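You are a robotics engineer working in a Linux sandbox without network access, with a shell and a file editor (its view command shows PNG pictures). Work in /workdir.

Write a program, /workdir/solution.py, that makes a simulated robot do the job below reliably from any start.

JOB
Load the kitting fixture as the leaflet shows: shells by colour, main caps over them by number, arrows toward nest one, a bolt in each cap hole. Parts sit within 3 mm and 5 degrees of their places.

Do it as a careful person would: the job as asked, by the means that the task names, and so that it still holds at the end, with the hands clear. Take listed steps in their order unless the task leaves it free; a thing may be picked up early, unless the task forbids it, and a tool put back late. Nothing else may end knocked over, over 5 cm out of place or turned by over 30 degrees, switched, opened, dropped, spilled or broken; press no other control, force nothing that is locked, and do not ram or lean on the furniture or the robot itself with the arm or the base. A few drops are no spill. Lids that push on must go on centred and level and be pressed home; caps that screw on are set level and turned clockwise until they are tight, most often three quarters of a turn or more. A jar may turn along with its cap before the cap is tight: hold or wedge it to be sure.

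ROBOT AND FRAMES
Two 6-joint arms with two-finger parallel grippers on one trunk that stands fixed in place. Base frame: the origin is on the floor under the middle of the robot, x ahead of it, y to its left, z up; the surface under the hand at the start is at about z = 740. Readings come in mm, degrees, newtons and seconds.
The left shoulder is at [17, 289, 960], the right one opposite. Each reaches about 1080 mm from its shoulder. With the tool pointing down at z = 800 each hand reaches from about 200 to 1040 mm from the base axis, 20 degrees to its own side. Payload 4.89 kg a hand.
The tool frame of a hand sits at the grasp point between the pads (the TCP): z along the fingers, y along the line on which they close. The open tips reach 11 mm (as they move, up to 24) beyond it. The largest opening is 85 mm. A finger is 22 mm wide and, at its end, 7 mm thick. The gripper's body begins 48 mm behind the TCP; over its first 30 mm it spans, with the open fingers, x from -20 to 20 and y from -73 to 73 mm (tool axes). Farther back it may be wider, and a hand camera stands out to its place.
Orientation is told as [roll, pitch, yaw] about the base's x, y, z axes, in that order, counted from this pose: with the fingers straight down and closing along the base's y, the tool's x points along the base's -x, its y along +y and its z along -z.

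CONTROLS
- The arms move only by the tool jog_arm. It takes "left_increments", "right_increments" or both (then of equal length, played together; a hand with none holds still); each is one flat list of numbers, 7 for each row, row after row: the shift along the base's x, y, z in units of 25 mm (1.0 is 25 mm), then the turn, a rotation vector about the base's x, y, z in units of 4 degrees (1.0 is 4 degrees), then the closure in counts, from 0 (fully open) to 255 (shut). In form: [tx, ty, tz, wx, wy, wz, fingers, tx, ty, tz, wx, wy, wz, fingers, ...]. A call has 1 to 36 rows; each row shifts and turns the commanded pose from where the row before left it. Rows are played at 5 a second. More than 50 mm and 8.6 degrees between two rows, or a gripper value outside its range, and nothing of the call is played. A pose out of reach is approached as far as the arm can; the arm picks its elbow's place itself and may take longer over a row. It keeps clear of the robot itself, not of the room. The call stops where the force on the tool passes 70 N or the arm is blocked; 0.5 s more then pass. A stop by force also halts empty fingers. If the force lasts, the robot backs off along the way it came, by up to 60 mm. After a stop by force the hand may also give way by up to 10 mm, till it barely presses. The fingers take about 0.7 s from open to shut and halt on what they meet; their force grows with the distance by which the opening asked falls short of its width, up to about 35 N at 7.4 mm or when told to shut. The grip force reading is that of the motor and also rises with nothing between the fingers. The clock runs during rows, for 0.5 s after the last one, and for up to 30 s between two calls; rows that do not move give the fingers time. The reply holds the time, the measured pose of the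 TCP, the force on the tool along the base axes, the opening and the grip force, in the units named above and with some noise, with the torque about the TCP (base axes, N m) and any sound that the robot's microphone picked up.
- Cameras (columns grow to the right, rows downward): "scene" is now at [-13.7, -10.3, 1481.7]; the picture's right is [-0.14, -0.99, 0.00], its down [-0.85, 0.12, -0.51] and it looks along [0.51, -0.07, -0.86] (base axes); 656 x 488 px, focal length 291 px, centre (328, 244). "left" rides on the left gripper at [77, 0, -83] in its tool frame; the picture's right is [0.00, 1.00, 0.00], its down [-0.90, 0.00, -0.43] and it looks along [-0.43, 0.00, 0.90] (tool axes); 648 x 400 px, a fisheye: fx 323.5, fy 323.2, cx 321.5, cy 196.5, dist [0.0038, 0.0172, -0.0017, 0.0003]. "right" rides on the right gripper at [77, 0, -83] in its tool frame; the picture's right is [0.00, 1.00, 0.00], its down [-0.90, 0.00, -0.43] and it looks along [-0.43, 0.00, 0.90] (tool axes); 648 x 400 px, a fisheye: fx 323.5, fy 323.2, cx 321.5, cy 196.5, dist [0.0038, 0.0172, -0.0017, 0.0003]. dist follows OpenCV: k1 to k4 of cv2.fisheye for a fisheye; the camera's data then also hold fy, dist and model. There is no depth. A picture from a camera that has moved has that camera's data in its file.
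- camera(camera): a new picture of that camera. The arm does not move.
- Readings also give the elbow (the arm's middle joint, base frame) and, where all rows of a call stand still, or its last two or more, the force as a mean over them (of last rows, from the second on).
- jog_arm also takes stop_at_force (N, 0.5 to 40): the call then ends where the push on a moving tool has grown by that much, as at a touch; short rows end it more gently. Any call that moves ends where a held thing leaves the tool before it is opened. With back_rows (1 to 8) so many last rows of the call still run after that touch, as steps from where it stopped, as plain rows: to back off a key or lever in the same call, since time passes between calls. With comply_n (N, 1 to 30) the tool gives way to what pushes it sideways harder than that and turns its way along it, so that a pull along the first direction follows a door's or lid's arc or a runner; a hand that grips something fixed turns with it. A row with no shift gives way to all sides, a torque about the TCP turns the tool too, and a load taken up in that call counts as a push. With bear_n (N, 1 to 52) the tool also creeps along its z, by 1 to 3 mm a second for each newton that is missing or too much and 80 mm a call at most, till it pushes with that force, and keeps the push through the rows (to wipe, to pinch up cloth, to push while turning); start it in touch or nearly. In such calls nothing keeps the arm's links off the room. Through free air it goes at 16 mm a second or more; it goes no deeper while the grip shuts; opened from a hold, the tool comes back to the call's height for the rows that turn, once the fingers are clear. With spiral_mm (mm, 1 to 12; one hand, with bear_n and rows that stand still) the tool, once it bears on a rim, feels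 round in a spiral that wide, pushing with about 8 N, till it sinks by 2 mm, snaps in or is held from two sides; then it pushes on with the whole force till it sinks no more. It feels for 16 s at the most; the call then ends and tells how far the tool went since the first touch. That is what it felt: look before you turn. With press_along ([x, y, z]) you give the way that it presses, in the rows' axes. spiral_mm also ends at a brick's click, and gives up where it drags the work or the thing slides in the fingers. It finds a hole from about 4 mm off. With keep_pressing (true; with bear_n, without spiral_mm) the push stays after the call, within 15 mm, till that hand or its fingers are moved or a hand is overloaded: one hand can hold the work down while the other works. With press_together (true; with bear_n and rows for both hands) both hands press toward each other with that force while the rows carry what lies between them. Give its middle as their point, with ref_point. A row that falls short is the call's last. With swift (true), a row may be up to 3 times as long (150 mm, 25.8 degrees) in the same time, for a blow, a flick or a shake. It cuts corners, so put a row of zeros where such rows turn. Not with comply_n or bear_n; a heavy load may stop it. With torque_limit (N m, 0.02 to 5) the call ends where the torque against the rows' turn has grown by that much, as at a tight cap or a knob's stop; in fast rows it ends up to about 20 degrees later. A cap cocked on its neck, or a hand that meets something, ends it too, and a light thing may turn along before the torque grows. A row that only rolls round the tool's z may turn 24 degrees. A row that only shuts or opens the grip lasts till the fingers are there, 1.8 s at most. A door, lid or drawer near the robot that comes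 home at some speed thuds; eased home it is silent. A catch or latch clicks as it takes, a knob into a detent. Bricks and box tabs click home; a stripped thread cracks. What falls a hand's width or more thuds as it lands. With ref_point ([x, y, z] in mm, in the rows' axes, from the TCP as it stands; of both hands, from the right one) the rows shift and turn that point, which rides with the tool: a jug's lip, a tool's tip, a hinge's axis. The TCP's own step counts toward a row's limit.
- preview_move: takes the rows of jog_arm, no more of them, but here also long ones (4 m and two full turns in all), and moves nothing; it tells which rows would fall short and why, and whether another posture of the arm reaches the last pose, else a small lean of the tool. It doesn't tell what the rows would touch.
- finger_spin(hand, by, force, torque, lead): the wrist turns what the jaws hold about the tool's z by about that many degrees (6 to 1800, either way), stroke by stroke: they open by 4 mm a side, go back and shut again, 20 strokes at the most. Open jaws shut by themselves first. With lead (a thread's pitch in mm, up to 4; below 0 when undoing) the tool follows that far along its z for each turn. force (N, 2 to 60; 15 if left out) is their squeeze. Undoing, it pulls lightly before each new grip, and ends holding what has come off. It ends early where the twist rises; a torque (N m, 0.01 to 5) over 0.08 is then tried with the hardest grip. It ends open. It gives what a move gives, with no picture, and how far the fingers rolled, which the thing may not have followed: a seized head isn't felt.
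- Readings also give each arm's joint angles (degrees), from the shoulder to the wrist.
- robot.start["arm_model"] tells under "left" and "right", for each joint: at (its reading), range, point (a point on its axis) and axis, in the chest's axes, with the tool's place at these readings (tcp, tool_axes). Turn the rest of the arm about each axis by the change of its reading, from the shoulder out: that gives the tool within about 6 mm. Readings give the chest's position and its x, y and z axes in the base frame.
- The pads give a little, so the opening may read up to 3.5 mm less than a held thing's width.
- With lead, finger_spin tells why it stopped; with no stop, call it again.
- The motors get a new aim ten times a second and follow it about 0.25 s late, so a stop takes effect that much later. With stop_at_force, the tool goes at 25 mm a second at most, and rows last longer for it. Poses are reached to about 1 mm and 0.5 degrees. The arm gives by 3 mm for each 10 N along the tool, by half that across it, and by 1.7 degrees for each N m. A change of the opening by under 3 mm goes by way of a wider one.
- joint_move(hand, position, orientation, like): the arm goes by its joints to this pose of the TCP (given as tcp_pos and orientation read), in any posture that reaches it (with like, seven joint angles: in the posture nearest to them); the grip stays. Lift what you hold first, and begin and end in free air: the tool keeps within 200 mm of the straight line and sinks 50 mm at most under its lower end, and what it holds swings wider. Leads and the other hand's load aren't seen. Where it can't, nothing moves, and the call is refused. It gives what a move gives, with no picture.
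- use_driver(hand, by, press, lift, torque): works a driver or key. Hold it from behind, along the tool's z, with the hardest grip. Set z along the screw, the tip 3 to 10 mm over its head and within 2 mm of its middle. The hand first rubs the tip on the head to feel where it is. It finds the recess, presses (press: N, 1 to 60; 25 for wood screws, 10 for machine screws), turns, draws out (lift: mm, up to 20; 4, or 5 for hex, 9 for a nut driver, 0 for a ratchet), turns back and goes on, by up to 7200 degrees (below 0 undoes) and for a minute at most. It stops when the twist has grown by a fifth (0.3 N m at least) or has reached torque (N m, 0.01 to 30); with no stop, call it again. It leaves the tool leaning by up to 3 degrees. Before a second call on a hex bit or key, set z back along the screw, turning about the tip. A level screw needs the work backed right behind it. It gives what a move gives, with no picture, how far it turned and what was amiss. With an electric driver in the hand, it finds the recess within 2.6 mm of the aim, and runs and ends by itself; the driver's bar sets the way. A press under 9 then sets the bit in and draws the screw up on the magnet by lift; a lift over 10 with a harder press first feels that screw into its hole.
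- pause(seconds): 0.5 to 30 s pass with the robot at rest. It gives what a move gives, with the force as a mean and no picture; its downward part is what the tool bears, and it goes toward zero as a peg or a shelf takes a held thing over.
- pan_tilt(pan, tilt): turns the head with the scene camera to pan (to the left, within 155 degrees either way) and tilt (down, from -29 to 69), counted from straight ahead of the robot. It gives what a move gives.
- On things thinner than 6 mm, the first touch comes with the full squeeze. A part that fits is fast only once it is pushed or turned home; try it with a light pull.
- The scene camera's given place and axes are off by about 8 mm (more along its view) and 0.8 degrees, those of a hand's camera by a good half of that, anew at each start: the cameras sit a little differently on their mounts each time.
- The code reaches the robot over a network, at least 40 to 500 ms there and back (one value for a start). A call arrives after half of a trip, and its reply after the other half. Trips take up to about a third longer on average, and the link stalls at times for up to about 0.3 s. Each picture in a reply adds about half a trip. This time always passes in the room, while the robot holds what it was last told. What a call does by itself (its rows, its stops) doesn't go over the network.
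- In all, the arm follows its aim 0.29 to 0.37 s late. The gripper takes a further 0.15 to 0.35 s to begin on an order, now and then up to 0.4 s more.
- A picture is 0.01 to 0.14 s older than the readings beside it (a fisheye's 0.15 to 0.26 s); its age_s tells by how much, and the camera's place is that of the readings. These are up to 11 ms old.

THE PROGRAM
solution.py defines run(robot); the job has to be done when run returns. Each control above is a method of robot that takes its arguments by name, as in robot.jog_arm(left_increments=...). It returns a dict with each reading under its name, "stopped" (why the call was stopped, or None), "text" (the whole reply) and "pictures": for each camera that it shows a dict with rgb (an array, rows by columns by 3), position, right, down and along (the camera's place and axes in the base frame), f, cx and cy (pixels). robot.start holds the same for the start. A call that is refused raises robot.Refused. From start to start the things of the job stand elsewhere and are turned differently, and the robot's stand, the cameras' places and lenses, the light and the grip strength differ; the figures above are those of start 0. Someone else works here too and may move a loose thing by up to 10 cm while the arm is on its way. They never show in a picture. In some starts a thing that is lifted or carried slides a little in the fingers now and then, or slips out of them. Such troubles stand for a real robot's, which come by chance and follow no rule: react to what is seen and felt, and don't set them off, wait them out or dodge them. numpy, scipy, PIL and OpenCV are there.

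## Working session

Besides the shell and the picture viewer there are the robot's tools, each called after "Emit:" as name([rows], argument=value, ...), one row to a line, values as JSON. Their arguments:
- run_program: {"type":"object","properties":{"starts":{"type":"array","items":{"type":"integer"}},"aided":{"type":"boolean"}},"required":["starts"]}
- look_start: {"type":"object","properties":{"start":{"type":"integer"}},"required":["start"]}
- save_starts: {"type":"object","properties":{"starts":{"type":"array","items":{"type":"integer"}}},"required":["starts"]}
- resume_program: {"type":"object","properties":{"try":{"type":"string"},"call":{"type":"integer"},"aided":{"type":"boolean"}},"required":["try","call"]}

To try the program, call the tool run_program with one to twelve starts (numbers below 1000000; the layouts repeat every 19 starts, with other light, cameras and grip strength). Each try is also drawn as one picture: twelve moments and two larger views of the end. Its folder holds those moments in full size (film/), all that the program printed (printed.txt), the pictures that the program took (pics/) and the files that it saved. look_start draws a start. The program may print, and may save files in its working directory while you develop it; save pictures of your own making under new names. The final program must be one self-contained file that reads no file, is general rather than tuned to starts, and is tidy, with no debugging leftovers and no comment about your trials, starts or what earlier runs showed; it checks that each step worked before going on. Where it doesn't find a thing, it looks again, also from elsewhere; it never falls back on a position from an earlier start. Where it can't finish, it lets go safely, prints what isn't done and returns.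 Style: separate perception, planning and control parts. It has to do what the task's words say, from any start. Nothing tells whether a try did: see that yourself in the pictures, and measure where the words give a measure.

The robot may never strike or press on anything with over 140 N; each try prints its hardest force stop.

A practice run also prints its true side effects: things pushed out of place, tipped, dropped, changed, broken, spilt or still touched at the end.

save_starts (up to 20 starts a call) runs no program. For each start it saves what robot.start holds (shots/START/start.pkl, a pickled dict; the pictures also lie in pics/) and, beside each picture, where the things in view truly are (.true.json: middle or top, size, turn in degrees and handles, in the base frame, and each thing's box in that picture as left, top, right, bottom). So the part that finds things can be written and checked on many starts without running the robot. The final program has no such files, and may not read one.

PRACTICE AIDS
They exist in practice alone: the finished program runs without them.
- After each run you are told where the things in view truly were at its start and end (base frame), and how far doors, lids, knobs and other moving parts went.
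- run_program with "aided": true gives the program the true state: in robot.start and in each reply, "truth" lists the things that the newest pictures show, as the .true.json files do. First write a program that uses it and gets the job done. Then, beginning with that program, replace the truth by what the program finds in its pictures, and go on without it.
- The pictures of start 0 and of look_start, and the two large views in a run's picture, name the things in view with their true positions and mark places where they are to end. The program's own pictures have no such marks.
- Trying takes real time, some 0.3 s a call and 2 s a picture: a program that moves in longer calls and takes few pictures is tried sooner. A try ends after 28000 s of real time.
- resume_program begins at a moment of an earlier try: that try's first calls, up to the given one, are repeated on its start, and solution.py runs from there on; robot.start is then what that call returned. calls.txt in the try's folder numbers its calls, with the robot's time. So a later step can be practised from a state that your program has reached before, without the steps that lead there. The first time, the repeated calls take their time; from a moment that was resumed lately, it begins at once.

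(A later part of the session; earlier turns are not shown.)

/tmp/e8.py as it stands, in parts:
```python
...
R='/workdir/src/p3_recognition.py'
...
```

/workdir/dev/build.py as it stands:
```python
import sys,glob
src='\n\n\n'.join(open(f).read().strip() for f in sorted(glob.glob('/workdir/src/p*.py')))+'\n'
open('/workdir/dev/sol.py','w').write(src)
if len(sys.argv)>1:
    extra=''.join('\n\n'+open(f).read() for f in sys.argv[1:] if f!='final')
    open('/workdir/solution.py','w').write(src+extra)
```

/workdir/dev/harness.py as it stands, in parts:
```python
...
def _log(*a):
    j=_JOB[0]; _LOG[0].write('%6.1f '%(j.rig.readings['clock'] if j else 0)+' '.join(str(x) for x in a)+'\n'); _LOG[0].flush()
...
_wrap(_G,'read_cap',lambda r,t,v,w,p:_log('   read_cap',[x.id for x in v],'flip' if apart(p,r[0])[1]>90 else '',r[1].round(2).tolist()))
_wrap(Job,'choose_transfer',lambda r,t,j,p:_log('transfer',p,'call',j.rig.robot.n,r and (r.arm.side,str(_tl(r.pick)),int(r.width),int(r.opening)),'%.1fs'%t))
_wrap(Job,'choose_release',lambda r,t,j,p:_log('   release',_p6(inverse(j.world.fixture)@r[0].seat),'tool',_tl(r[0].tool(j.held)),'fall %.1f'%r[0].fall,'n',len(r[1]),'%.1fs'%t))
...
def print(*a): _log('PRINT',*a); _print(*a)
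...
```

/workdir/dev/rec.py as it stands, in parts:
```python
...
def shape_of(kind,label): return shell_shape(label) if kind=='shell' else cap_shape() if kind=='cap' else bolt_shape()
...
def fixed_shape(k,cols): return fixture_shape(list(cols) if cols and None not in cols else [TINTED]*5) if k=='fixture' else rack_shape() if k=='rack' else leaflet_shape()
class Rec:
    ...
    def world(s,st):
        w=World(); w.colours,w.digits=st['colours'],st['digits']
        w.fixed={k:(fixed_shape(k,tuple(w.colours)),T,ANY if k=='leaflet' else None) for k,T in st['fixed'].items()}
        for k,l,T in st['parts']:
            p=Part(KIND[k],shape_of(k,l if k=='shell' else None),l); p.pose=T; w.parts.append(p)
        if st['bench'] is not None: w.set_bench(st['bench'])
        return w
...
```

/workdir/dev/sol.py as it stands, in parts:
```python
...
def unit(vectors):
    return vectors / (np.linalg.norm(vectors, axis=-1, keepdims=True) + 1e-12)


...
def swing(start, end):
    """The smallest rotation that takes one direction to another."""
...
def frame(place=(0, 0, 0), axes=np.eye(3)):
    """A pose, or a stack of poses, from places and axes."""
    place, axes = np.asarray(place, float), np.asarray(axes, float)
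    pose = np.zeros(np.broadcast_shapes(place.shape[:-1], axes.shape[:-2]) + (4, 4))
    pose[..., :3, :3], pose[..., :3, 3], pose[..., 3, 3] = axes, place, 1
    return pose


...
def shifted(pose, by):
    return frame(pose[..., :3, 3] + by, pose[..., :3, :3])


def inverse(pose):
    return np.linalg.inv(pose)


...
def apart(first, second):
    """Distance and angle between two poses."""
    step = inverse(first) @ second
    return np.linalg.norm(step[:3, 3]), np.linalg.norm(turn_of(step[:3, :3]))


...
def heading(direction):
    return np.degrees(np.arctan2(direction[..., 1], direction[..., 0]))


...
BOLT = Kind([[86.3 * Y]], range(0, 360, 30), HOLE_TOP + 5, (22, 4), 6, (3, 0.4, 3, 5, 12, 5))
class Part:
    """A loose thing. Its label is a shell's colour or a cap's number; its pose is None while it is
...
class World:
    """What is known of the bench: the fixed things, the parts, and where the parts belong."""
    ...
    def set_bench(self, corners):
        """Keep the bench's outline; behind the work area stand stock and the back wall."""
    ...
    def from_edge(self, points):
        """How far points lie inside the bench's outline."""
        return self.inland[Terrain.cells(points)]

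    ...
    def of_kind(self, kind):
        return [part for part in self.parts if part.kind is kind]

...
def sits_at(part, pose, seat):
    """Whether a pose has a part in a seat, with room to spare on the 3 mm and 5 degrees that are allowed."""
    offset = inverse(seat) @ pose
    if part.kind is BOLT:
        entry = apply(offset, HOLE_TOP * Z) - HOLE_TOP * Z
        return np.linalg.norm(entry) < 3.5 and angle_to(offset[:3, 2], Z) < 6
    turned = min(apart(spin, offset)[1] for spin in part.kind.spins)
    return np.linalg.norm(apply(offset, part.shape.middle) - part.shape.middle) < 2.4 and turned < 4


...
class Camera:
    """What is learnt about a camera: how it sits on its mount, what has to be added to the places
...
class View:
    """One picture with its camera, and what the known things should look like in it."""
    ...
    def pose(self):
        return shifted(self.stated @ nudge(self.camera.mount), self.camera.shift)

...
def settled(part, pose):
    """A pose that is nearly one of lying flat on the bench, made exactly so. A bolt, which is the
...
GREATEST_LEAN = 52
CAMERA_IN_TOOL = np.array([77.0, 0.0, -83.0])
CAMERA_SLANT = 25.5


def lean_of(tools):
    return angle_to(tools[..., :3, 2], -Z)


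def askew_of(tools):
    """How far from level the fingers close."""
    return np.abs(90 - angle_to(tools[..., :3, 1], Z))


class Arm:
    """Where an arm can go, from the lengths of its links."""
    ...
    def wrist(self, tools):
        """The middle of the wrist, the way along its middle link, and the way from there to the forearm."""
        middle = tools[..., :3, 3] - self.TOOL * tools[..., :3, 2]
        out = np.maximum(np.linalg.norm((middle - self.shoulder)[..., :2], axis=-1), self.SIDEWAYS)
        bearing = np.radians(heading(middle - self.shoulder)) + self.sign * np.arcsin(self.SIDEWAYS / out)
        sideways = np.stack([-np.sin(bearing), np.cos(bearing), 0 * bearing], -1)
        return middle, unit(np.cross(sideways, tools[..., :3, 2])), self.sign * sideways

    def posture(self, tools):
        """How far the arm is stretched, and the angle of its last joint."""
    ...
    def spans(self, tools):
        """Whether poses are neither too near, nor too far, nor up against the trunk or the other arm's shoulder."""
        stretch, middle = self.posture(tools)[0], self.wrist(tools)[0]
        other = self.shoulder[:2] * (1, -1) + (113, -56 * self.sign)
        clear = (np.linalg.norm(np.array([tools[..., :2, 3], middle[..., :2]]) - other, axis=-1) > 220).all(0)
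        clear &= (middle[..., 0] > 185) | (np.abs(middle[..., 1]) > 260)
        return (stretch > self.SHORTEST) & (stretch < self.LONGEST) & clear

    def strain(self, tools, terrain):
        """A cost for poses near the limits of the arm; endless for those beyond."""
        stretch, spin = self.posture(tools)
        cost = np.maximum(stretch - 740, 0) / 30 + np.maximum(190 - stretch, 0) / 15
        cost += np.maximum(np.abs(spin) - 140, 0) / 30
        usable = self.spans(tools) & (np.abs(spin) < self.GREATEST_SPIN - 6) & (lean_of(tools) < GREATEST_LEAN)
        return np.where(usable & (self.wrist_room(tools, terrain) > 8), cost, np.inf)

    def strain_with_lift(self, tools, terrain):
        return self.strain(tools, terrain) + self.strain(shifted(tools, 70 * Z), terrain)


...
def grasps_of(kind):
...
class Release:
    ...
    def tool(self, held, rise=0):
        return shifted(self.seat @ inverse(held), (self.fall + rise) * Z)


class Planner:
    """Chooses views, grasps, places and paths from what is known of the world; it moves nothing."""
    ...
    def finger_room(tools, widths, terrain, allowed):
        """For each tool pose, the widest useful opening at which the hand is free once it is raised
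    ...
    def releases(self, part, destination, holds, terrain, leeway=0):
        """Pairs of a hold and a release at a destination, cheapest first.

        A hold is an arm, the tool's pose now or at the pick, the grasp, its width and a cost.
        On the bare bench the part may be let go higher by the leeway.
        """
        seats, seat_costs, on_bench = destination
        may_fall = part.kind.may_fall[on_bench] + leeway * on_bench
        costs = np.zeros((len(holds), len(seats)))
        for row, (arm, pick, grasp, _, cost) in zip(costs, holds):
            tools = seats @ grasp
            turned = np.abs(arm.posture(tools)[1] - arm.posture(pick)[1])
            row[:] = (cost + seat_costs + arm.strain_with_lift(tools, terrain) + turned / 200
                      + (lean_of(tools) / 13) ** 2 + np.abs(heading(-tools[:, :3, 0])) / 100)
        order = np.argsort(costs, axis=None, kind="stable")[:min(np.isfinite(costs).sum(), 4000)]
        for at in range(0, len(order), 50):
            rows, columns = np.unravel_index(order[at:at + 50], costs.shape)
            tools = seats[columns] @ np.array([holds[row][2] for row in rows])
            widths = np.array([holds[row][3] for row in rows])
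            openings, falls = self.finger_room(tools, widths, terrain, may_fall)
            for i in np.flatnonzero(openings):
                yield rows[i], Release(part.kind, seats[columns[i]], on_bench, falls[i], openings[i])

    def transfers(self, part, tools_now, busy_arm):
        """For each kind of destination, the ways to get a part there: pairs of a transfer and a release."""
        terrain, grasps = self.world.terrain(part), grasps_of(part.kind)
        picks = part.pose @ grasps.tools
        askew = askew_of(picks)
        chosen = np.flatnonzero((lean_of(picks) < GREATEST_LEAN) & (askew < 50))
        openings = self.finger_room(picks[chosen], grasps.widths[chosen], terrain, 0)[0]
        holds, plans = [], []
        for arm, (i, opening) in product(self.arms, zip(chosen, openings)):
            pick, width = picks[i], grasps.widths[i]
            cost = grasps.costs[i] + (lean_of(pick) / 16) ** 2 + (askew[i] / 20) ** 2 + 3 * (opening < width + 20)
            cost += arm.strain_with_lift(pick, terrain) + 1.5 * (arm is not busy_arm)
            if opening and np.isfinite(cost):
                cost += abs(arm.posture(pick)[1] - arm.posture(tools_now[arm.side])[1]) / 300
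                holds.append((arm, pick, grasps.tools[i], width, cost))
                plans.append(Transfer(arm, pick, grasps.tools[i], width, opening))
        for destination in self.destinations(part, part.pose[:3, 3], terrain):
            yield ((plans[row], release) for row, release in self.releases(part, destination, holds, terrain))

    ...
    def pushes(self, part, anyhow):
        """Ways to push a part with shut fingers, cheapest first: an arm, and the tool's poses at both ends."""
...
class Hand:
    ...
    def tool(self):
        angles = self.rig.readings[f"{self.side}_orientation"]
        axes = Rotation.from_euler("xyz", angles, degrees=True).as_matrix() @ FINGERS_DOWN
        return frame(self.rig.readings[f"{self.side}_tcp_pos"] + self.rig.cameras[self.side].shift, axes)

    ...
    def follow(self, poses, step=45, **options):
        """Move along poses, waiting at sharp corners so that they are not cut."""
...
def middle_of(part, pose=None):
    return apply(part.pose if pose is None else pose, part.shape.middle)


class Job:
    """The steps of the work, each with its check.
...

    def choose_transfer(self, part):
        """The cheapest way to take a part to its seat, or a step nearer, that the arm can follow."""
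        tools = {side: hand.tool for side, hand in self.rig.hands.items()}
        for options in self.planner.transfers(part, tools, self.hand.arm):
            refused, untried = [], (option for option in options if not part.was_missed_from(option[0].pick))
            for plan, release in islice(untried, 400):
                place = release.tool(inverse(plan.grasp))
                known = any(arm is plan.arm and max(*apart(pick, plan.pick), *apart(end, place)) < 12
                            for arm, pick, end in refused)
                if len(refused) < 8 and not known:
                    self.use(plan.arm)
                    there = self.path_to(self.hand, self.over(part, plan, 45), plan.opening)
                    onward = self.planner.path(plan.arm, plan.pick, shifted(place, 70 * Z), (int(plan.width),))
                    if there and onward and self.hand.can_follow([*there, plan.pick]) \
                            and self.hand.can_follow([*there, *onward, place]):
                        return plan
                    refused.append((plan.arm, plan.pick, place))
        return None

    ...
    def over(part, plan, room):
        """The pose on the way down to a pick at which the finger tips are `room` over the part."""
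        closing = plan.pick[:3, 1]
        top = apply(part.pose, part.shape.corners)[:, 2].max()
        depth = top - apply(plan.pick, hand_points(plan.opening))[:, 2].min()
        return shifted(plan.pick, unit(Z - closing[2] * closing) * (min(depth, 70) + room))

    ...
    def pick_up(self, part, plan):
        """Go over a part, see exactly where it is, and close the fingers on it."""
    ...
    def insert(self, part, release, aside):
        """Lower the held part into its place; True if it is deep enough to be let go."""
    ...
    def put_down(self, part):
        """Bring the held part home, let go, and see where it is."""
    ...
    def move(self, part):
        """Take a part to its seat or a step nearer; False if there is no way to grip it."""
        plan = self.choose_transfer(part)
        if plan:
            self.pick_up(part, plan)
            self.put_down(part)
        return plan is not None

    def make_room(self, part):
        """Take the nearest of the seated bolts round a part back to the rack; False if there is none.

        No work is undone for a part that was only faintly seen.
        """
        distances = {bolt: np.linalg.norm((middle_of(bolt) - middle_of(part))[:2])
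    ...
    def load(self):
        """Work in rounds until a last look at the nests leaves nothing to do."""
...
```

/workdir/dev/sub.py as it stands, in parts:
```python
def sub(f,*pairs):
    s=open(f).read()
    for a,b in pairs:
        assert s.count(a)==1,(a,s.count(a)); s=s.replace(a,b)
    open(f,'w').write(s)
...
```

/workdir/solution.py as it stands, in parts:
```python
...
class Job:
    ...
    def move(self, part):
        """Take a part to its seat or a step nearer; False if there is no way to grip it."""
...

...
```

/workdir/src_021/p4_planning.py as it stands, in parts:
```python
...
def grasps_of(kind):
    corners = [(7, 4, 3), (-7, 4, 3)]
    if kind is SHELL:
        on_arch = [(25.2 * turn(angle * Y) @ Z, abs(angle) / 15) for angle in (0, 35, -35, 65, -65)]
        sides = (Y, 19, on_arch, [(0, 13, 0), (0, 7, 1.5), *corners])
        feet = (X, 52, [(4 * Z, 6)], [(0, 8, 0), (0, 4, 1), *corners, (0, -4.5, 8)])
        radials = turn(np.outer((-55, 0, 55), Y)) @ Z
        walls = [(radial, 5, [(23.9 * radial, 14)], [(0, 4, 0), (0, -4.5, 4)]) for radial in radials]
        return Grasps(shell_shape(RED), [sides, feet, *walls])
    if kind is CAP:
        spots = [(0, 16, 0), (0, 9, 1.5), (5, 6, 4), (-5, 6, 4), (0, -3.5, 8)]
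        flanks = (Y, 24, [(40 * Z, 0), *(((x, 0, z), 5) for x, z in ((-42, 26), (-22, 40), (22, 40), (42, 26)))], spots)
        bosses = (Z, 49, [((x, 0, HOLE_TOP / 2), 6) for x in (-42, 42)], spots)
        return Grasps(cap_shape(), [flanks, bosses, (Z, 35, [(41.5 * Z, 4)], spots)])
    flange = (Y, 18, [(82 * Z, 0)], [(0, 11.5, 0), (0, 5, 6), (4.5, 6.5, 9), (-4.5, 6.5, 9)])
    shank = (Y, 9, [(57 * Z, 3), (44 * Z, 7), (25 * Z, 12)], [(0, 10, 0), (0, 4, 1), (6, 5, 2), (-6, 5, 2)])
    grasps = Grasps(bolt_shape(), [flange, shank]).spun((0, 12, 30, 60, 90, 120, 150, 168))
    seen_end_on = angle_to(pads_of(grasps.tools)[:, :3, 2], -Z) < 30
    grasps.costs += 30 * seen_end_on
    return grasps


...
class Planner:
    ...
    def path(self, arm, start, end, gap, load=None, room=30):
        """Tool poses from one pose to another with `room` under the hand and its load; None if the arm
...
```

View /workdir/dev/m3.png

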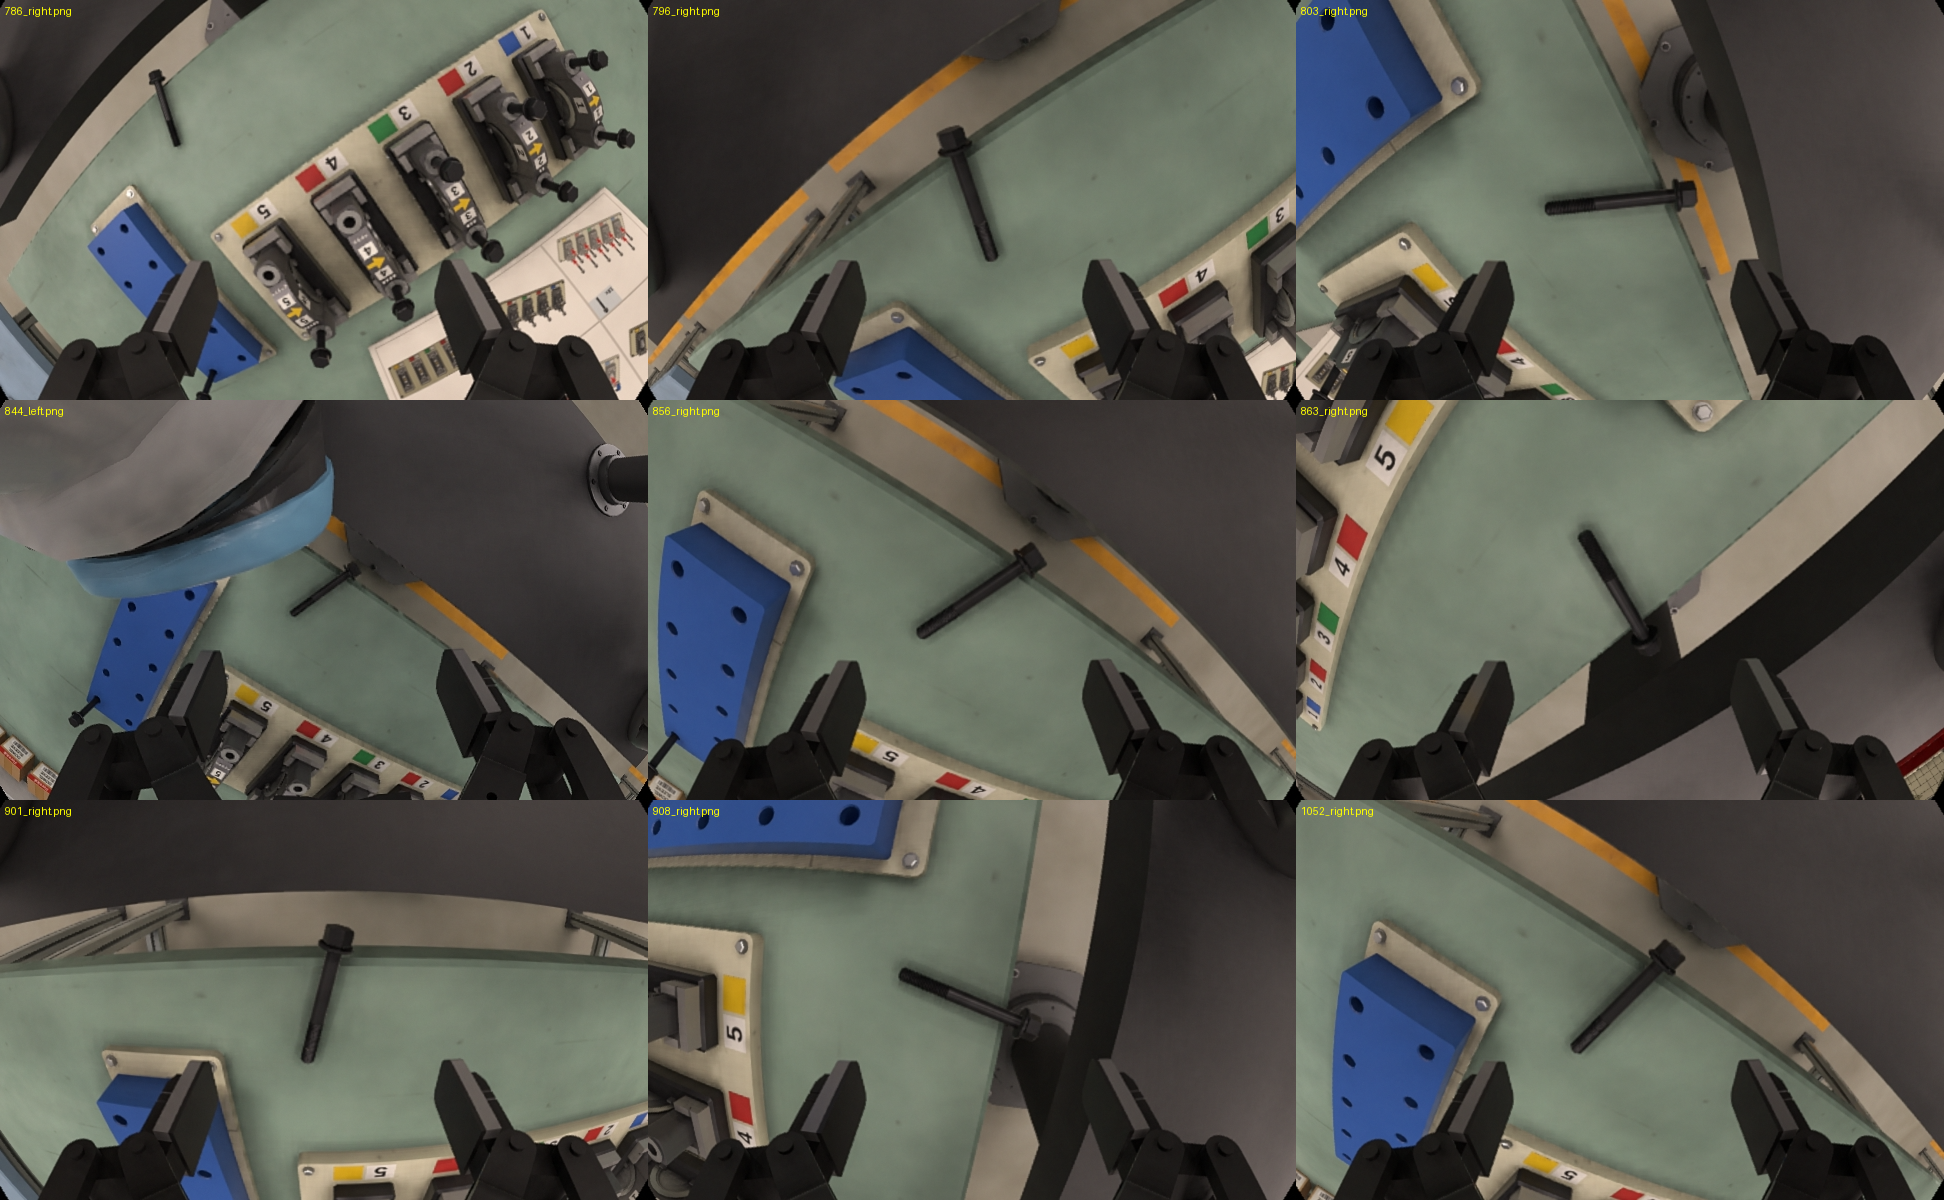

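```bash
cd /workdir; export OMP_NUM_THREADS=1 OPENBLAS_NUM_THREADS=1; for d in runs/021_*; do echo $d $(stat -c %y $d/film.png | cut -c12-19) $(stat -c %y $d/pics/000_left.png | cut -c12-19); done; cat > dev/n2.py <<'E'
from rec import *
import json,glob
from PIL import Image
r=Rec('019_start109'); w=r.world(r.end)
start=pickle.load(open(sorted(glob.glob('/workdir/shots/*/start.pkl'))[0],'rb'))
pl=Planner(w,[Arm(s,start) for s in ('left','right')])
def ray(n,px,z):
    j=json.load(open(f'/workdir/runs/021_start128/pics/{n}.json')); j['rgb']=np.array(Image.open(f'/workdir/runs/021_start128/pics/{n}.png').convert('RGB'))
    v=View(j,Camera(),[]); d=cv2.fisheye.undistortPoints(np.array([[px]],float),np.array([[j['f'],0,j['cx']],[0,j['fy'],j['cy']],[0,0,1]]),np.array(j['dist']))[0,0]
    d=d[0]*np.array(j['right'])+d[1]*np.array(j['down'])+j['along']; return j['position']+d*(z-j['position'][2])/d[2]
tip,head=ray('901_right',(308,260),744.5),ray('901_right',(339,128),744.5)
b=w.of_kind(BOLT)[-1]; ax=unit(head-tip); b.pose=settled(b,frame(tip,swing(Z,ax)))
def tl(T): return np.r_[T[:3,3],lean_of(T),heading(T[:3,2]),heading(-T[:3,0])].round()
if __name__=='__main__':
    print(tip,head,np.linalg.norm(tip-head),w.from_edge(np.array([tip,head,middle_of(b)])))
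    tools={a.side:a.parked for a in pl.arms}
    for k,options in enumerate(pl.transfers(b,tools,pl.arms[1])):
        refused=[]; n=0
        for plan,rel in islice(options,400):
            place=rel.tool(inverse(plan.grasp)); n+=1
            known=any(arm is plan.arm and max(*apart(pick,plan.pick),*apart(end,place))<12 for arm,pick,end in refused)
            if len(refused)<8 and not known:
                refused.append((plan.arm,plan.pick,place)); print(k,plan.arm.side,tl(plan.pick),plan.width,'->',tl(place),np.round(plan.arm.posture(plan.pick)),plan.arm.wrist(plan.pick)[0].round())
        print('options',n)
    for arm,s,e in pl.pushes(b,False)[:12]: print('push',arm.side,tl(s),tl(e))
E
python dev/n2.py
```

```text
runs/021_start116 00:00:00 00:00:00
runs/021_start124 00:00:00 00:00:00
runs/021_start125 00:00:00 00:00:00
runs/021_start126 00:00:00 00:00:00
runs/021_start127 00:00:00 00:00:00
runs/021_start128 00:00:00 00:00:00
runs/021_start129 00:00:00 00:00:00
runs/021_start130 00:00:00 00:00:00
[ 283.41 -229.69  744.5 ] [ 191.8  -210.35  744.5 ] 93.63470342082573 [68.76  0.   24.83]
options 0
options 0
options 0
push left [ 189. -240.  766.    0.    0.  -68.] [ 222. -226.  766.    0.    0.  -68.]
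push left [ 201. -183.  766.    0.    0.   45.] [ 226. -208.  766.    0.    0.   45.]
push left [ 201. -183.  766.    0.    0. -135.] [ 226. -208.  766.    0.    0. -135.]
push left [ 171. -220.  767.    5.  180.  180.] [ 207. -220.  767.    5.  180.  180.]
push left [ 176. -195.  767.    5.  157.  157.] [ 210. -208.  767.    5.  157.  157.]
push left [ 179. -193.  767.    5. -113. -113.] [ 212. -207.  767.    5. -113. -113.]
push left [ 202. -181.  767.    5. -135. -135.] [ 227. -207.  767.    5. -135. -135.]
push left [ 178. -220.  767.   12.  180.  180.] [ 214. -220.  767.   12.  180.  180.]
push left [ 192. -235.  766.    0.    0.   67.] [ 206. -202.  766.    0.    0.   67.]
push left [ 192. -235.  768.    0.    0.  157.] [ 206. -202.  768.    0.    0.  157.]
push left [ 192. -235.  766.    0.    0. -113.] [ 206. -202.  766.    0.    0. -113.]
push left [ 192. -235.  768.    0.    0.  -23.] [ 206. -202.  768.    0.    0.  -23.]
```

```bash
cd /workdir; export OMP_NUM_THREADS=1 OPENBLAS_NUM_THREADS=1; cat > dev/n3.py <<'E'
from n2 import *
print([(a.side,a.shoulder) for a in pl.arms]); 
for f in sorted(glob.glob('/workdir/shots/*/start.pkl'))[:19]:
    s=pickle.load(open(f,'rb')); print(f.split('/')[-2],Arm('left',s).shoulder,Arm('right',s).shoulder,end=' | ')
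print()
terrain,g=w.terrain(b),grasps_of(BOLT); picks=b.pose@g.tools
ch=np.flatnonzero((lean_of(picks)<GREATEST_LEAN)&(askew_of(picks)<20)); op=pl.finger_room(picks[ch],g.widths[ch],terrain,0)[0]
print(len(ch),(op>0).sum(),b.pose)
for a in pl.arms:
    print(a.side,'spans',a.spans(picks[ch]).sum(),'strain',np.isfinite(a.strain(picks[ch],terrain)).sum(),'lift',np.isfinite(a.strain_with_lift(picks[ch],terrain)).sum(),'with room',np.isfinite(a.strain_with_lift(picks[ch[op>0]],terrain)).sum())
E
python dev/n3.py; python - <<'E'
import pickle,glob
s=pickle.load(open(sorted(glob.glob('/workdir/shots/*/start.pkl'))[0],'rb')); print(s['arm_model']['right'])
E
```

```text
[('left', array([ 59.9, 420. , 959.9])), ('right', array([  59.9, -420. ,  959.9]))]
0 [ 59.9 420.  959.9] [  59.9 -420.   959.9] | 1 [ 60.2 419.9 960.1] [  60.2 -420.1  960.1] | 10 [ 60.2 420.  960.1] [  60.2 -420.   960.1] | 11 [ 59.9 419.9 959.9] [  59.9 -420.1  959.9] | 12 [ 60.  420.  960.1] [  60.  -420.   960.1] | 13 [ 60.  420.1 960. ] [  60.  -419.9  960. ] | 14 [ 60.  419.8 960. ] [  60.  -420.2  960. ] | 15 [ 59.9 420.  959.9] [  59.9 -420.   959.9] | 16 [ 59.9 419.9 959.9] [  59.9 -420.1  959.9] | 17 [ 60. 420. 960.] [  60. -420.  960.] | 18 [ 60.  419.8 959.9] [  60.  -420.2  959.9] | 2 [ 59.8 420.1 959.9] [  59.8 -419.9  959.9] | 3 [ 60.2 420.1 959.9] [  60.2 -419.9  959.9] | 4 [ 60.  420.1 960. ] [  60.  -419.9  960. ] | 5 [ 60.1 420.1 959.8] [  60.1 -419.9  959.8] | 6 [ 59.9 419.8 960.1] [  59.9 -420.2  960.1] | 7 [ 60.  419.9 960.1] [  60.  -420.1  960.1] | 8 [ 59.9 420.  960. ] [  59.9 -420.   960. ] | 9 [ 59.9 420.  960. ] [  59.9 -420.   960. ] | 
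642 0 [[  -0.     -0.21   -0.98  283.41]
 [   0.     -0.98    0.21 -229.69]
 [  -1.      0.      0.    744.5 ]
 [   0.      0.      0.      1.  ]]
left spans 356 strain 356 lift 356 with room 0
right spans 292 strain 240 lift 240 with room 0
{'at': [-9.26, 9.77, 0.0, 87.86, 97.69, 90.12, -9.31], 'range': [[-170.0, 170.0], [-95.0, 112.0], [0.0, 0.0], [2.0, 164.0], [-66.0, 273.0], [-170.0, 170.0], [-175.0, 175.0]], 'point': [[60.0, -420.0, 0.0], [82.2, -283.8, 0.0], [82.2, -283.8, 0.0], [132.3, -424.7, 418.8], [515.8, -487.2, 366.7], [536.2, -361.9, 366.7], [635.0, -378.2, 266.8]], 'axis': [[0.0, 0.0, 1.0], [0.1609, 0.987, 0.0], [0.0, 0.0, 0.0], [0.1609, 0.987, 0.0], [-0.1609, -0.987, 0.0], [-0.987, 0.1609, -0.0009], [0.0006, -0.0022, -1.0]], 'slides': [False, False, False, False, False, False, False], 'tcp': [635.1, -378.5, 124.8], 'tool_axes': [[-1.0, -0.0008, -0.0006], [-0.0008, 1.0, -0.0022], [0.0006, -0.0022, -1.0]]}
```

```bash
cd /workdir; export OMP_NUM_THREADS=1 OPENBLAS_NUM_THREADS=1; python - <<'E'
import sys; sys.path.insert(0,'dev')
from sub import sub
sub('src/p4_planning.py',
 ('''    shank = (Y, 9, [(57 * Z, 3), (44 * Z, 7), (25 * Z, 12)], [(0, 10, 0), (0, 4, 1), (6, 5, 2), (-6, 5, 2)])
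''','''    spots = [(0, 10, 0), (0, 4, 1), (6, 5, 2), (-6, 5, 2), (0, 2, 8)]
    shank = (Y, 9, [(57 * Z, 3), (44 * Z, 7), (25 * Z, 12)], spots)
'''))
E
python dev/build.py; cat > dev/n4.py <<'E'
from n2 import *
import time
for dz in (0,-1,1.5):
    b.pose=settled(b,frame(tip+dz*Z,swing(Z,ax))); t=time.time()
    tools={a.side:a.parked for a in pl.arms}
    for k,options in enumerate(pl.transfers(b,tools,pl.arms[1])):
        refused={a:[] for a in pl.arms}; n=0
        for plan,rel in options:
            place=rel.tool(inverse(plan.grasp)); n+=1; R=refused[plan.arm]
            if len(R)<5 and not any(max(*apart(pick,plan.pick),*apart(end,place))<12 for pick,end in R):
                R.append((plan.pick,place)); print(dz,k,n,plan.arm.side,tl(plan.pick),plan.width,'->',tl(place),np.round(plan.arm.posture(plan.pick)))
        print('options',n,round(time.time()-t,1))
E
python dev/n4.py
```

```text
options 0 1.6
options 0 1.6
0 2 1 left [ 228. -218.  767.    0.  168.  -12.] 9 -> [ 433.  337.  771.    4. -150.   30.] [548.  52.]
0 2 2 left [ 228. -218.  767.    0.  168.  168.] 9 -> [450. 341. 771.   4.   0.  -0.] [ 548. -128.]
0 2 3 left [ 228. -218.  767.    0.  168.  -12.] 9 -> [ 437.  333.  771.    4. -120.   60.] [548.  52.]
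0 2 4 left [ 228. -218.  767.    0.  168.  168.] 9 -> [449. 337. 771.   4. -30. -30.] [ 548. -128.]
0 2 5 left [ 228. -218.  767.    0.  168.  168.] 9 -> [445. 333. 771.   4. -60. -60.] [ 548. -128.]
options 303 1.7
options 0 1.4
options 0 1.4
-1 2 1 left [ 228. -218.  766.    0.  168.  -12.] 9 -> [ 433.  337.  771.    4. -150.   30.] [548.  52.]
-1 2 2 left [ 228. -218.  766.    0.  168.  168.] 9 -> [450. 341. 771.   4.   0.  -0.] [ 548. -128.]
-1 2 3 left [ 228. -218.  766.    0.  168.  -12.] 9 -> [ 437.  333.  771.    4. -120.   60.] [548.  52.]
-1 2 4 left [ 228. -218.  766.    0.  168.  168.] 9 -> [449. 337. 771.   4. -30. -30.] [ 548. -128.]
-1 2 5 left [ 228. -218.  766.    0.  168.  168.] 9 -> [445. 333. 771.   4. -60. -60.] [ 548. -128.]
options 303 1.5
options 0 1.5
options 0 1.5
1.5 2 1 left [ 228. -218.  766.    0.  168.  -12.] 9 -> [ 433.  337.  769.    4. -150.   30.] [548.  52.]
1.5 2 2 left [ 228. -218.  766.    0.  168.  168.] 9 -> [450. 341. 769.   4.   0.  -0.] [ 548. -128.]
1.5 2 3 left [ 228. -218.  766.    0.  168.  -12.] 9 -> [ 437.  333.  769.    4. -120.   60.] [548.  52.]
1.5 2 4 left [ 228. -218.  766.    0.  168.  168.] 9 -> [449. 337. 769.   4. -30. -30.] [ 548. -128.]
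1.5 2 5 left [ 228. -218.  766.    0.  168.  168.] 9 -> [445. 333. 769.   4. -60. -60.] [ 548. -128.]
1.5 2 321 right [ 233. -219.  767.   15.  168.  -12.] 9 -> [ 648. -271.  770.   19. -150.   30.] [184. -24.]
1.5 2 336 right [ 233. -219.  767.   15.  168.  -12.] 9 -> [ 649. -272.  770.   19. -120.   60.] [184. -24.]
1.5 2 357 right [ 233. -219.  767.   15.  168.  -12.] 9 -> [ 651. -272.  770.   19.  -90.   90.] [184. -24.]
1.5 2 369 right [ 233. -219.  767.   15.  168.  -12.] 9 -> [ 653. -272.  770.   19.  -60.  120.] [184. -24.]
1.5 2 375 right [ 233. -219.  767.   15.  168.  168.] 9 -> [ 654. -269.  770.   19.    0.   -0.] [184. 156.]
options 1118 1.8
```

```bash
cd /workdir; export OMP_NUM_THREADS=1 OPENBLAS_NUM_THREADS=1; python - <<'E'
import sys; sys.path.insert(0,'dev')
from sub import sub
sub('src/p4_planning.py',
 ('''    spots = [(0, 10, 0), (0, 4, 1), (6, 5, 2), (-6, 5, 2), (0, 2, 8)]
''','''    spots = [(0, 10, 0), (0, 4, 1), (6, 5, 2), (-6, 5, 2), *((across, 2, LAST_RESORT) for across in (0, 8.5, -8.5))]
'''),
 ('''CAMERA_SLANT = 25.5
''','''CAMERA_SLANT = 25.5
# The cost of a grasp with the very tips of the fingers; it only serves to lay a part elsewhere on the bench.
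LAST_RESORT = 100
'''),
 ('''                      + (lean_of(tools) / 13) ** 2 + np.abs(heading(-tools[:, :3, 0])) / 100)
''','''                      + (lean_of(tools) / 13) ** 2 + np.abs(heading(-tools[:, :3, 0])) / 100)
'''),
 ('''        costs = np.zeros((len(holds), len(seats)))
        for row, (arm, pick, grasp, _, cost) in zip(costs, holds):
''','''        costs = np.full((len(holds), len(seats)), np.inf)
        for row, (arm, pick, grasp, _, cost) in zip(costs, holds):
            if cost >= LAST_RESORT and not on_bench:
                continue
'''),
 ('def transfers(self, part, tools_now, busy_arm):','def transfers(self, part, arms, tools_now, busy_arm):'),
 ('for arm, (i, opening) in product(self.arms, zip(chosen, openings)):','for arm, (i, opening) in product(arms, zip(chosen, openings)):'))
sub('src/p6_job.py',
 ('''    def choose_transfer(self, part):
        """The cheapest way to take a part to its seat, or a step nearer, that the arm can follow."""
''','''    def choose_transfer(self, part, arms):
        """The cheapest way to take a part to its seat, or a step nearer, that one of the arms can follow."""
'''),
 ('self.planner.transfers(part, tools, self.hand.arm)','self.planner.transfers(part, arms, tools, self.hand.arm)'),
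 ('''        """Take a part to its seat or a step nearer; False if there is no way to grip it."""
        plan = self.choose_transfer(part)
        if plan:
            self.pick_up(part, plan)
            self.put_down(part)
        return plan is not None
''','''        """Take a part to its seat or a step nearer; False if there is no way to grip it.

        Ways that the robot refuses for one arm may hide those of the other, so each is also tried alone.
        """
        both = self.planner.arms
        for arms in (both, both[:1], both[1:]):
            if plan := self.choose_transfer(part, arms):
                self.pick_up(part, plan)
                self.put_down(part)
                return True
        return False
'''))
sub('dev/harness.py',("lambda r,t,j,p:_log('transfer'","lambda r,t,j,p,*a:_log('transfer'"))
E
python dev/build.py; awk 'length>120' dev/sol.py; cat > dev/n4.py <<'E'
from n2 import *
import time
for dz in (0,-.7,1.5):
    b.pose=settled(b,frame(tip+dz*Z,swing(Z,ax))); t=time.time()
    tools={a.side:a.parked for a in pl.arms}
    for k,options in enumerate(pl.transfers(b,pl.arms[1:],tools,pl.arms[1])):
        refused={a:[] for a in pl.arms}; n=0
        for plan,rel in islice(options,400):
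            place=rel.tool(inverse(plan.grasp)); n+=1; R=refused[plan.arm]
            if len(R)<3 and not any(max(*apart(pick,plan.pick),*apart(end,place))<12 for pick,end in R):
                there=pl.path(plan.arm,plan.arm.parked,Job.over(b,plan,45),(85,int(plan.opening))); on=pl.path(plan.arm,plan.pick,shifted(place,70*Z),(9,))
                R.append((plan.pick,place)); print(dz,k,n,plan.arm.side,tl(plan.pick),plan.width,'->',tl(place),np.round(plan.arm.posture(plan.pick)),bool(there),bool(on))
        print('options',n,round(time.time()-t,1))
E
python dev/n4.py
cat > dev/n5.py <<'E'
# same first choices as the previous version on recorded situations
import importlib.util,glob,time
from rec import *
sp=importlib.util.spec_from_file_location('old','/workdir/dev/final_021.py'); O=importlib.util.module_from_spec(sp); sp.loader.exec_module(O)
start=pickle.load(open(sorted(glob.glob('/workdir/shots/*/start.pkl'))[0],'rb'))
def oworld(st):
    w=O.World(); w.colours=st['colours']; K={'shell':O.SHELL,'cap':O.CAP,'bolt':O.BOLT}
    w.fixed={k:(fixed_shape(k,tuple(w.colours)),T,None) for k,T in st['fixed'].items()}
    for k,l,T in st['parts']:
        p=O.Part(K[k],shape_of(k,l if k=='shell' else None),l); p.pose=T; w.parts.append(p)
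    w.set_bench(st['bench']); return w
def first(gen):
    for k,o in enumerate(gen):
        for plan,rel in o: return k,plan.arm.side,tuple(plan.pick[:3,3].round()),tuple(rel.seat[:3,3].round())
for name in ('018_start100','019_start112'):
    r=Rec(name); cs=[c for c in r.calls if c[1]=='find_fallen' and c[6] is not None][1::2]
    cs+=[c for c in r.calls if c[1]=='track' and c[3]['parts'][c[4]][0]=='bolt'][:1]
    for c in cs:
        w,wo=r.world(c[3]),oworld(c[3]); p,po=w.parts[c[4]],wo.parts[c[4]]; p.pose=po.pose=settled(p,c[6])
        P,PO=Planner(w,[Arm(s,start) for s in ('left','right')]),O.Planner(wo,[O.Arm(s,start) for s in ('left','right')]); tools={a.side:a.parked for a in P.arms}
        t=time.time(); a=first(P.transfers(p,P.arms,tools,P.arms[1])); t1=time.time(); o=first(PO.transfers(po,tools,PO.arms[1]))
        print(name,p,a==o,a and a[:2],o and o[:2],round(t1-t,1),round(time.time()-t1,1))
E
timeout 100 python dev/n5.py
```

```text
options 0 1.1
options 0 1.1
0 2 1 right [ 225. -217.  768.   15.  168.  -12.] 9 -> [ 641. -275.  772.   19. -150.   30.] [179. -24.] True True
0 2 2 right [ 225. -217.  768.   15.  168.  -12.] 9 -> [ 645. -279.  772.   19. -120.   60.] [179. -24.] True True
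0 2 3 right [ 225. -217.  768.   15.  168.  -12.] 9 -> [ 651. -280.  772.   19.  -90.   90.] [179. -24.] True True
options 347 1.8
options 0 1.0
options 0 1.0
-0.7 2 1 right [ 225. -217.  767.   15.  168.  -12.] 9 -> [ 641. -275.  772.   19. -150.   30.] [179. -24.] True True
-0.7 2 2 right [ 225. -217.  767.   15.  168.  -12.] 9 -> [ 645. -279.  772.   19. -120.   60.] [179. -24.] True True
-0.7 2 3 right [ 225. -217.  767.   15.  168.  -12.] 9 -> [ 651. -280.  772.   19.  -90.   90.] [179. -24.] True True
options 237 1.7
options 0 1.0
options 0 1.0
1.5 2 1 right [ 233. -219.  767.   15.  168.  -12.] 9 -> [ 648. -271.  770.   19. -150.   30.] [184. -24.] True True
1.5 2 3 right [ 233. -219.  767.   15.  168.  -12.] 9 -> [ 649. -272.  770.   19. -120.   60.] [184. -24.] True True
1.5 2 5 right [ 233. -219.  767.   15.  168.  -12.] 9 -> [ 651. -272.  770.   19.  -90.   90.] [184. -24.] True True
options 400 1.7
018_start100 bolt True (0, 'right') (0, 'right') 2.3 1.7
018_start100 bolt True None None 1.9 1.3
018_start100 bolt True (2, 'right') (2, 'right') 4.7 3.0
018_start100 bolt True (0, 'right') (0, 'right') 1.9 1.4
018_start100 bolt True (0, 'right') (0, 'right') 1.9 1.5
019_start112 red shell True (0, 'right') (0, 'right') 1.0 0.9
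019_start112 bolt True None None 1.8 1.2
019_start112 bolt True (2, 'right') (2, 'right') 4.4 2.8
019_start112 bolt True (0, 'right') (0, 'right') 1.8 1.4
```

```bash
cd /workdir; export OMP_NUM_THREADS=1 OPENBLAS_NUM_THREADS=1; cat > dev/n6.py <<'E'
from n2 import *
from types import SimpleNamespace as N
j=Job.__new__(Job); j.world=w; j.planner=pl; j.in_hand=None
def mk(a): return N(arm=a,side=a.side,tool=a.parked,opening=85,can_follow=lambda p,a=a:a.side=='right')
j.rig=N(hands={a.side:mk(a) for a in pl.arms}); j.hand=j.rig.hands['right']; j.park=lambda h:None
j.pick_up=lambda p,plan:print('pick',plan.arm.side,tl(plan.pick)); j.put_down=lambda p:print('put')
print(j.move(b))
E
python dev/n6.py; rm -rf src_022; cp -r src src_022; python dev/build.py final; cp solution.py dev/final_022.py; md5sum solution.py; diff dev/final_021.py solution.py
```

```text
pick right [ 225. -217.  768.   15.  168.  -12.]
put
True
2aebf391c86f997da73d5705e29cb2ee  solution.py
1335a1336,1337
> # The cost of a grasp with the very tips of the fingers; it only serves to lay a part elsewhere on the bench.
> LAST_RESORT = 100
1446c1448,1449
<     shank = (Y, 9, [(57 * Z, 3), (44 * Z, 7), (25 * Z, 12)], [(0, 10, 0), (0, 4, 1), (6, 5, 2), (-6, 5, 2)])
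---
>     spots = [(0, 10, 0), (0, 4, 1), (6, 5, 2), (-6, 5, 2), *((across, 2, LAST_RESORT) for across in (0, 8.5, -8.5))]
>     shank = (Y, 9, [(57 * Z, 3), (44 * Z, 7), (25 * Z, 12)], spots)
1582c1585
<         costs = np.zeros((len(holds), len(seats)))
---
>         costs = np.full((len(holds), len(seats)), np.inf)
1583a1587,1588
>             if cost >= LAST_RESORT and not on_bench:
>                 continue
1597c1602
<     def transfers(self, part, tools_now, busy_arm):
---
>     def transfers(self, part, arms, tools_now, busy_arm):
1605c1610
<         for arm, (i, opening) in product(self.arms, zip(chosen, openings)):
---
>         for arm, (i, opening) in product(arms, zip(chosen, openings)):
2180,2181c2185,2186
<     def choose_transfer(self, part):
<         """The cheapest way to take a part to its seat, or a step nearer, that the arm can follow."""
---
>     def choose_transfer(self, part, arms):
>         """The cheapest way to take a part to its seat, or a step nearer, that one of the arms can follow."""
2183c2188
<         for options in self.planner.transfers(part, tools, self.hand.arm):
---
>         for options in self.planner.transfers(part, arms, tools, self.hand.arm):
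2427,2432c2432,2442
<         """Take a part to its seat or a step nearer; False if there is no way to grip it."""
<         plan = self.choose_transfer(part)
<         if plan:
<             self.pick_up(part, plan)
<             self.put_down(part)
<         return plan is not None
---
>         """Take a part to its seat or a step nearer; False if there is no way to grip it.
> 
>         Ways that the robot refuses for one arm may hide those of the other, so each is also tried alone.
>         """
>         both = self.planner.arms
>         for arms in (both, both[:1], both[1:]):
>             if plan := self.choose_transfer(part, arms):
>                 self.pick_up(part, plan)
>                 self.put_down(part)
>                 return True
>         return False
```

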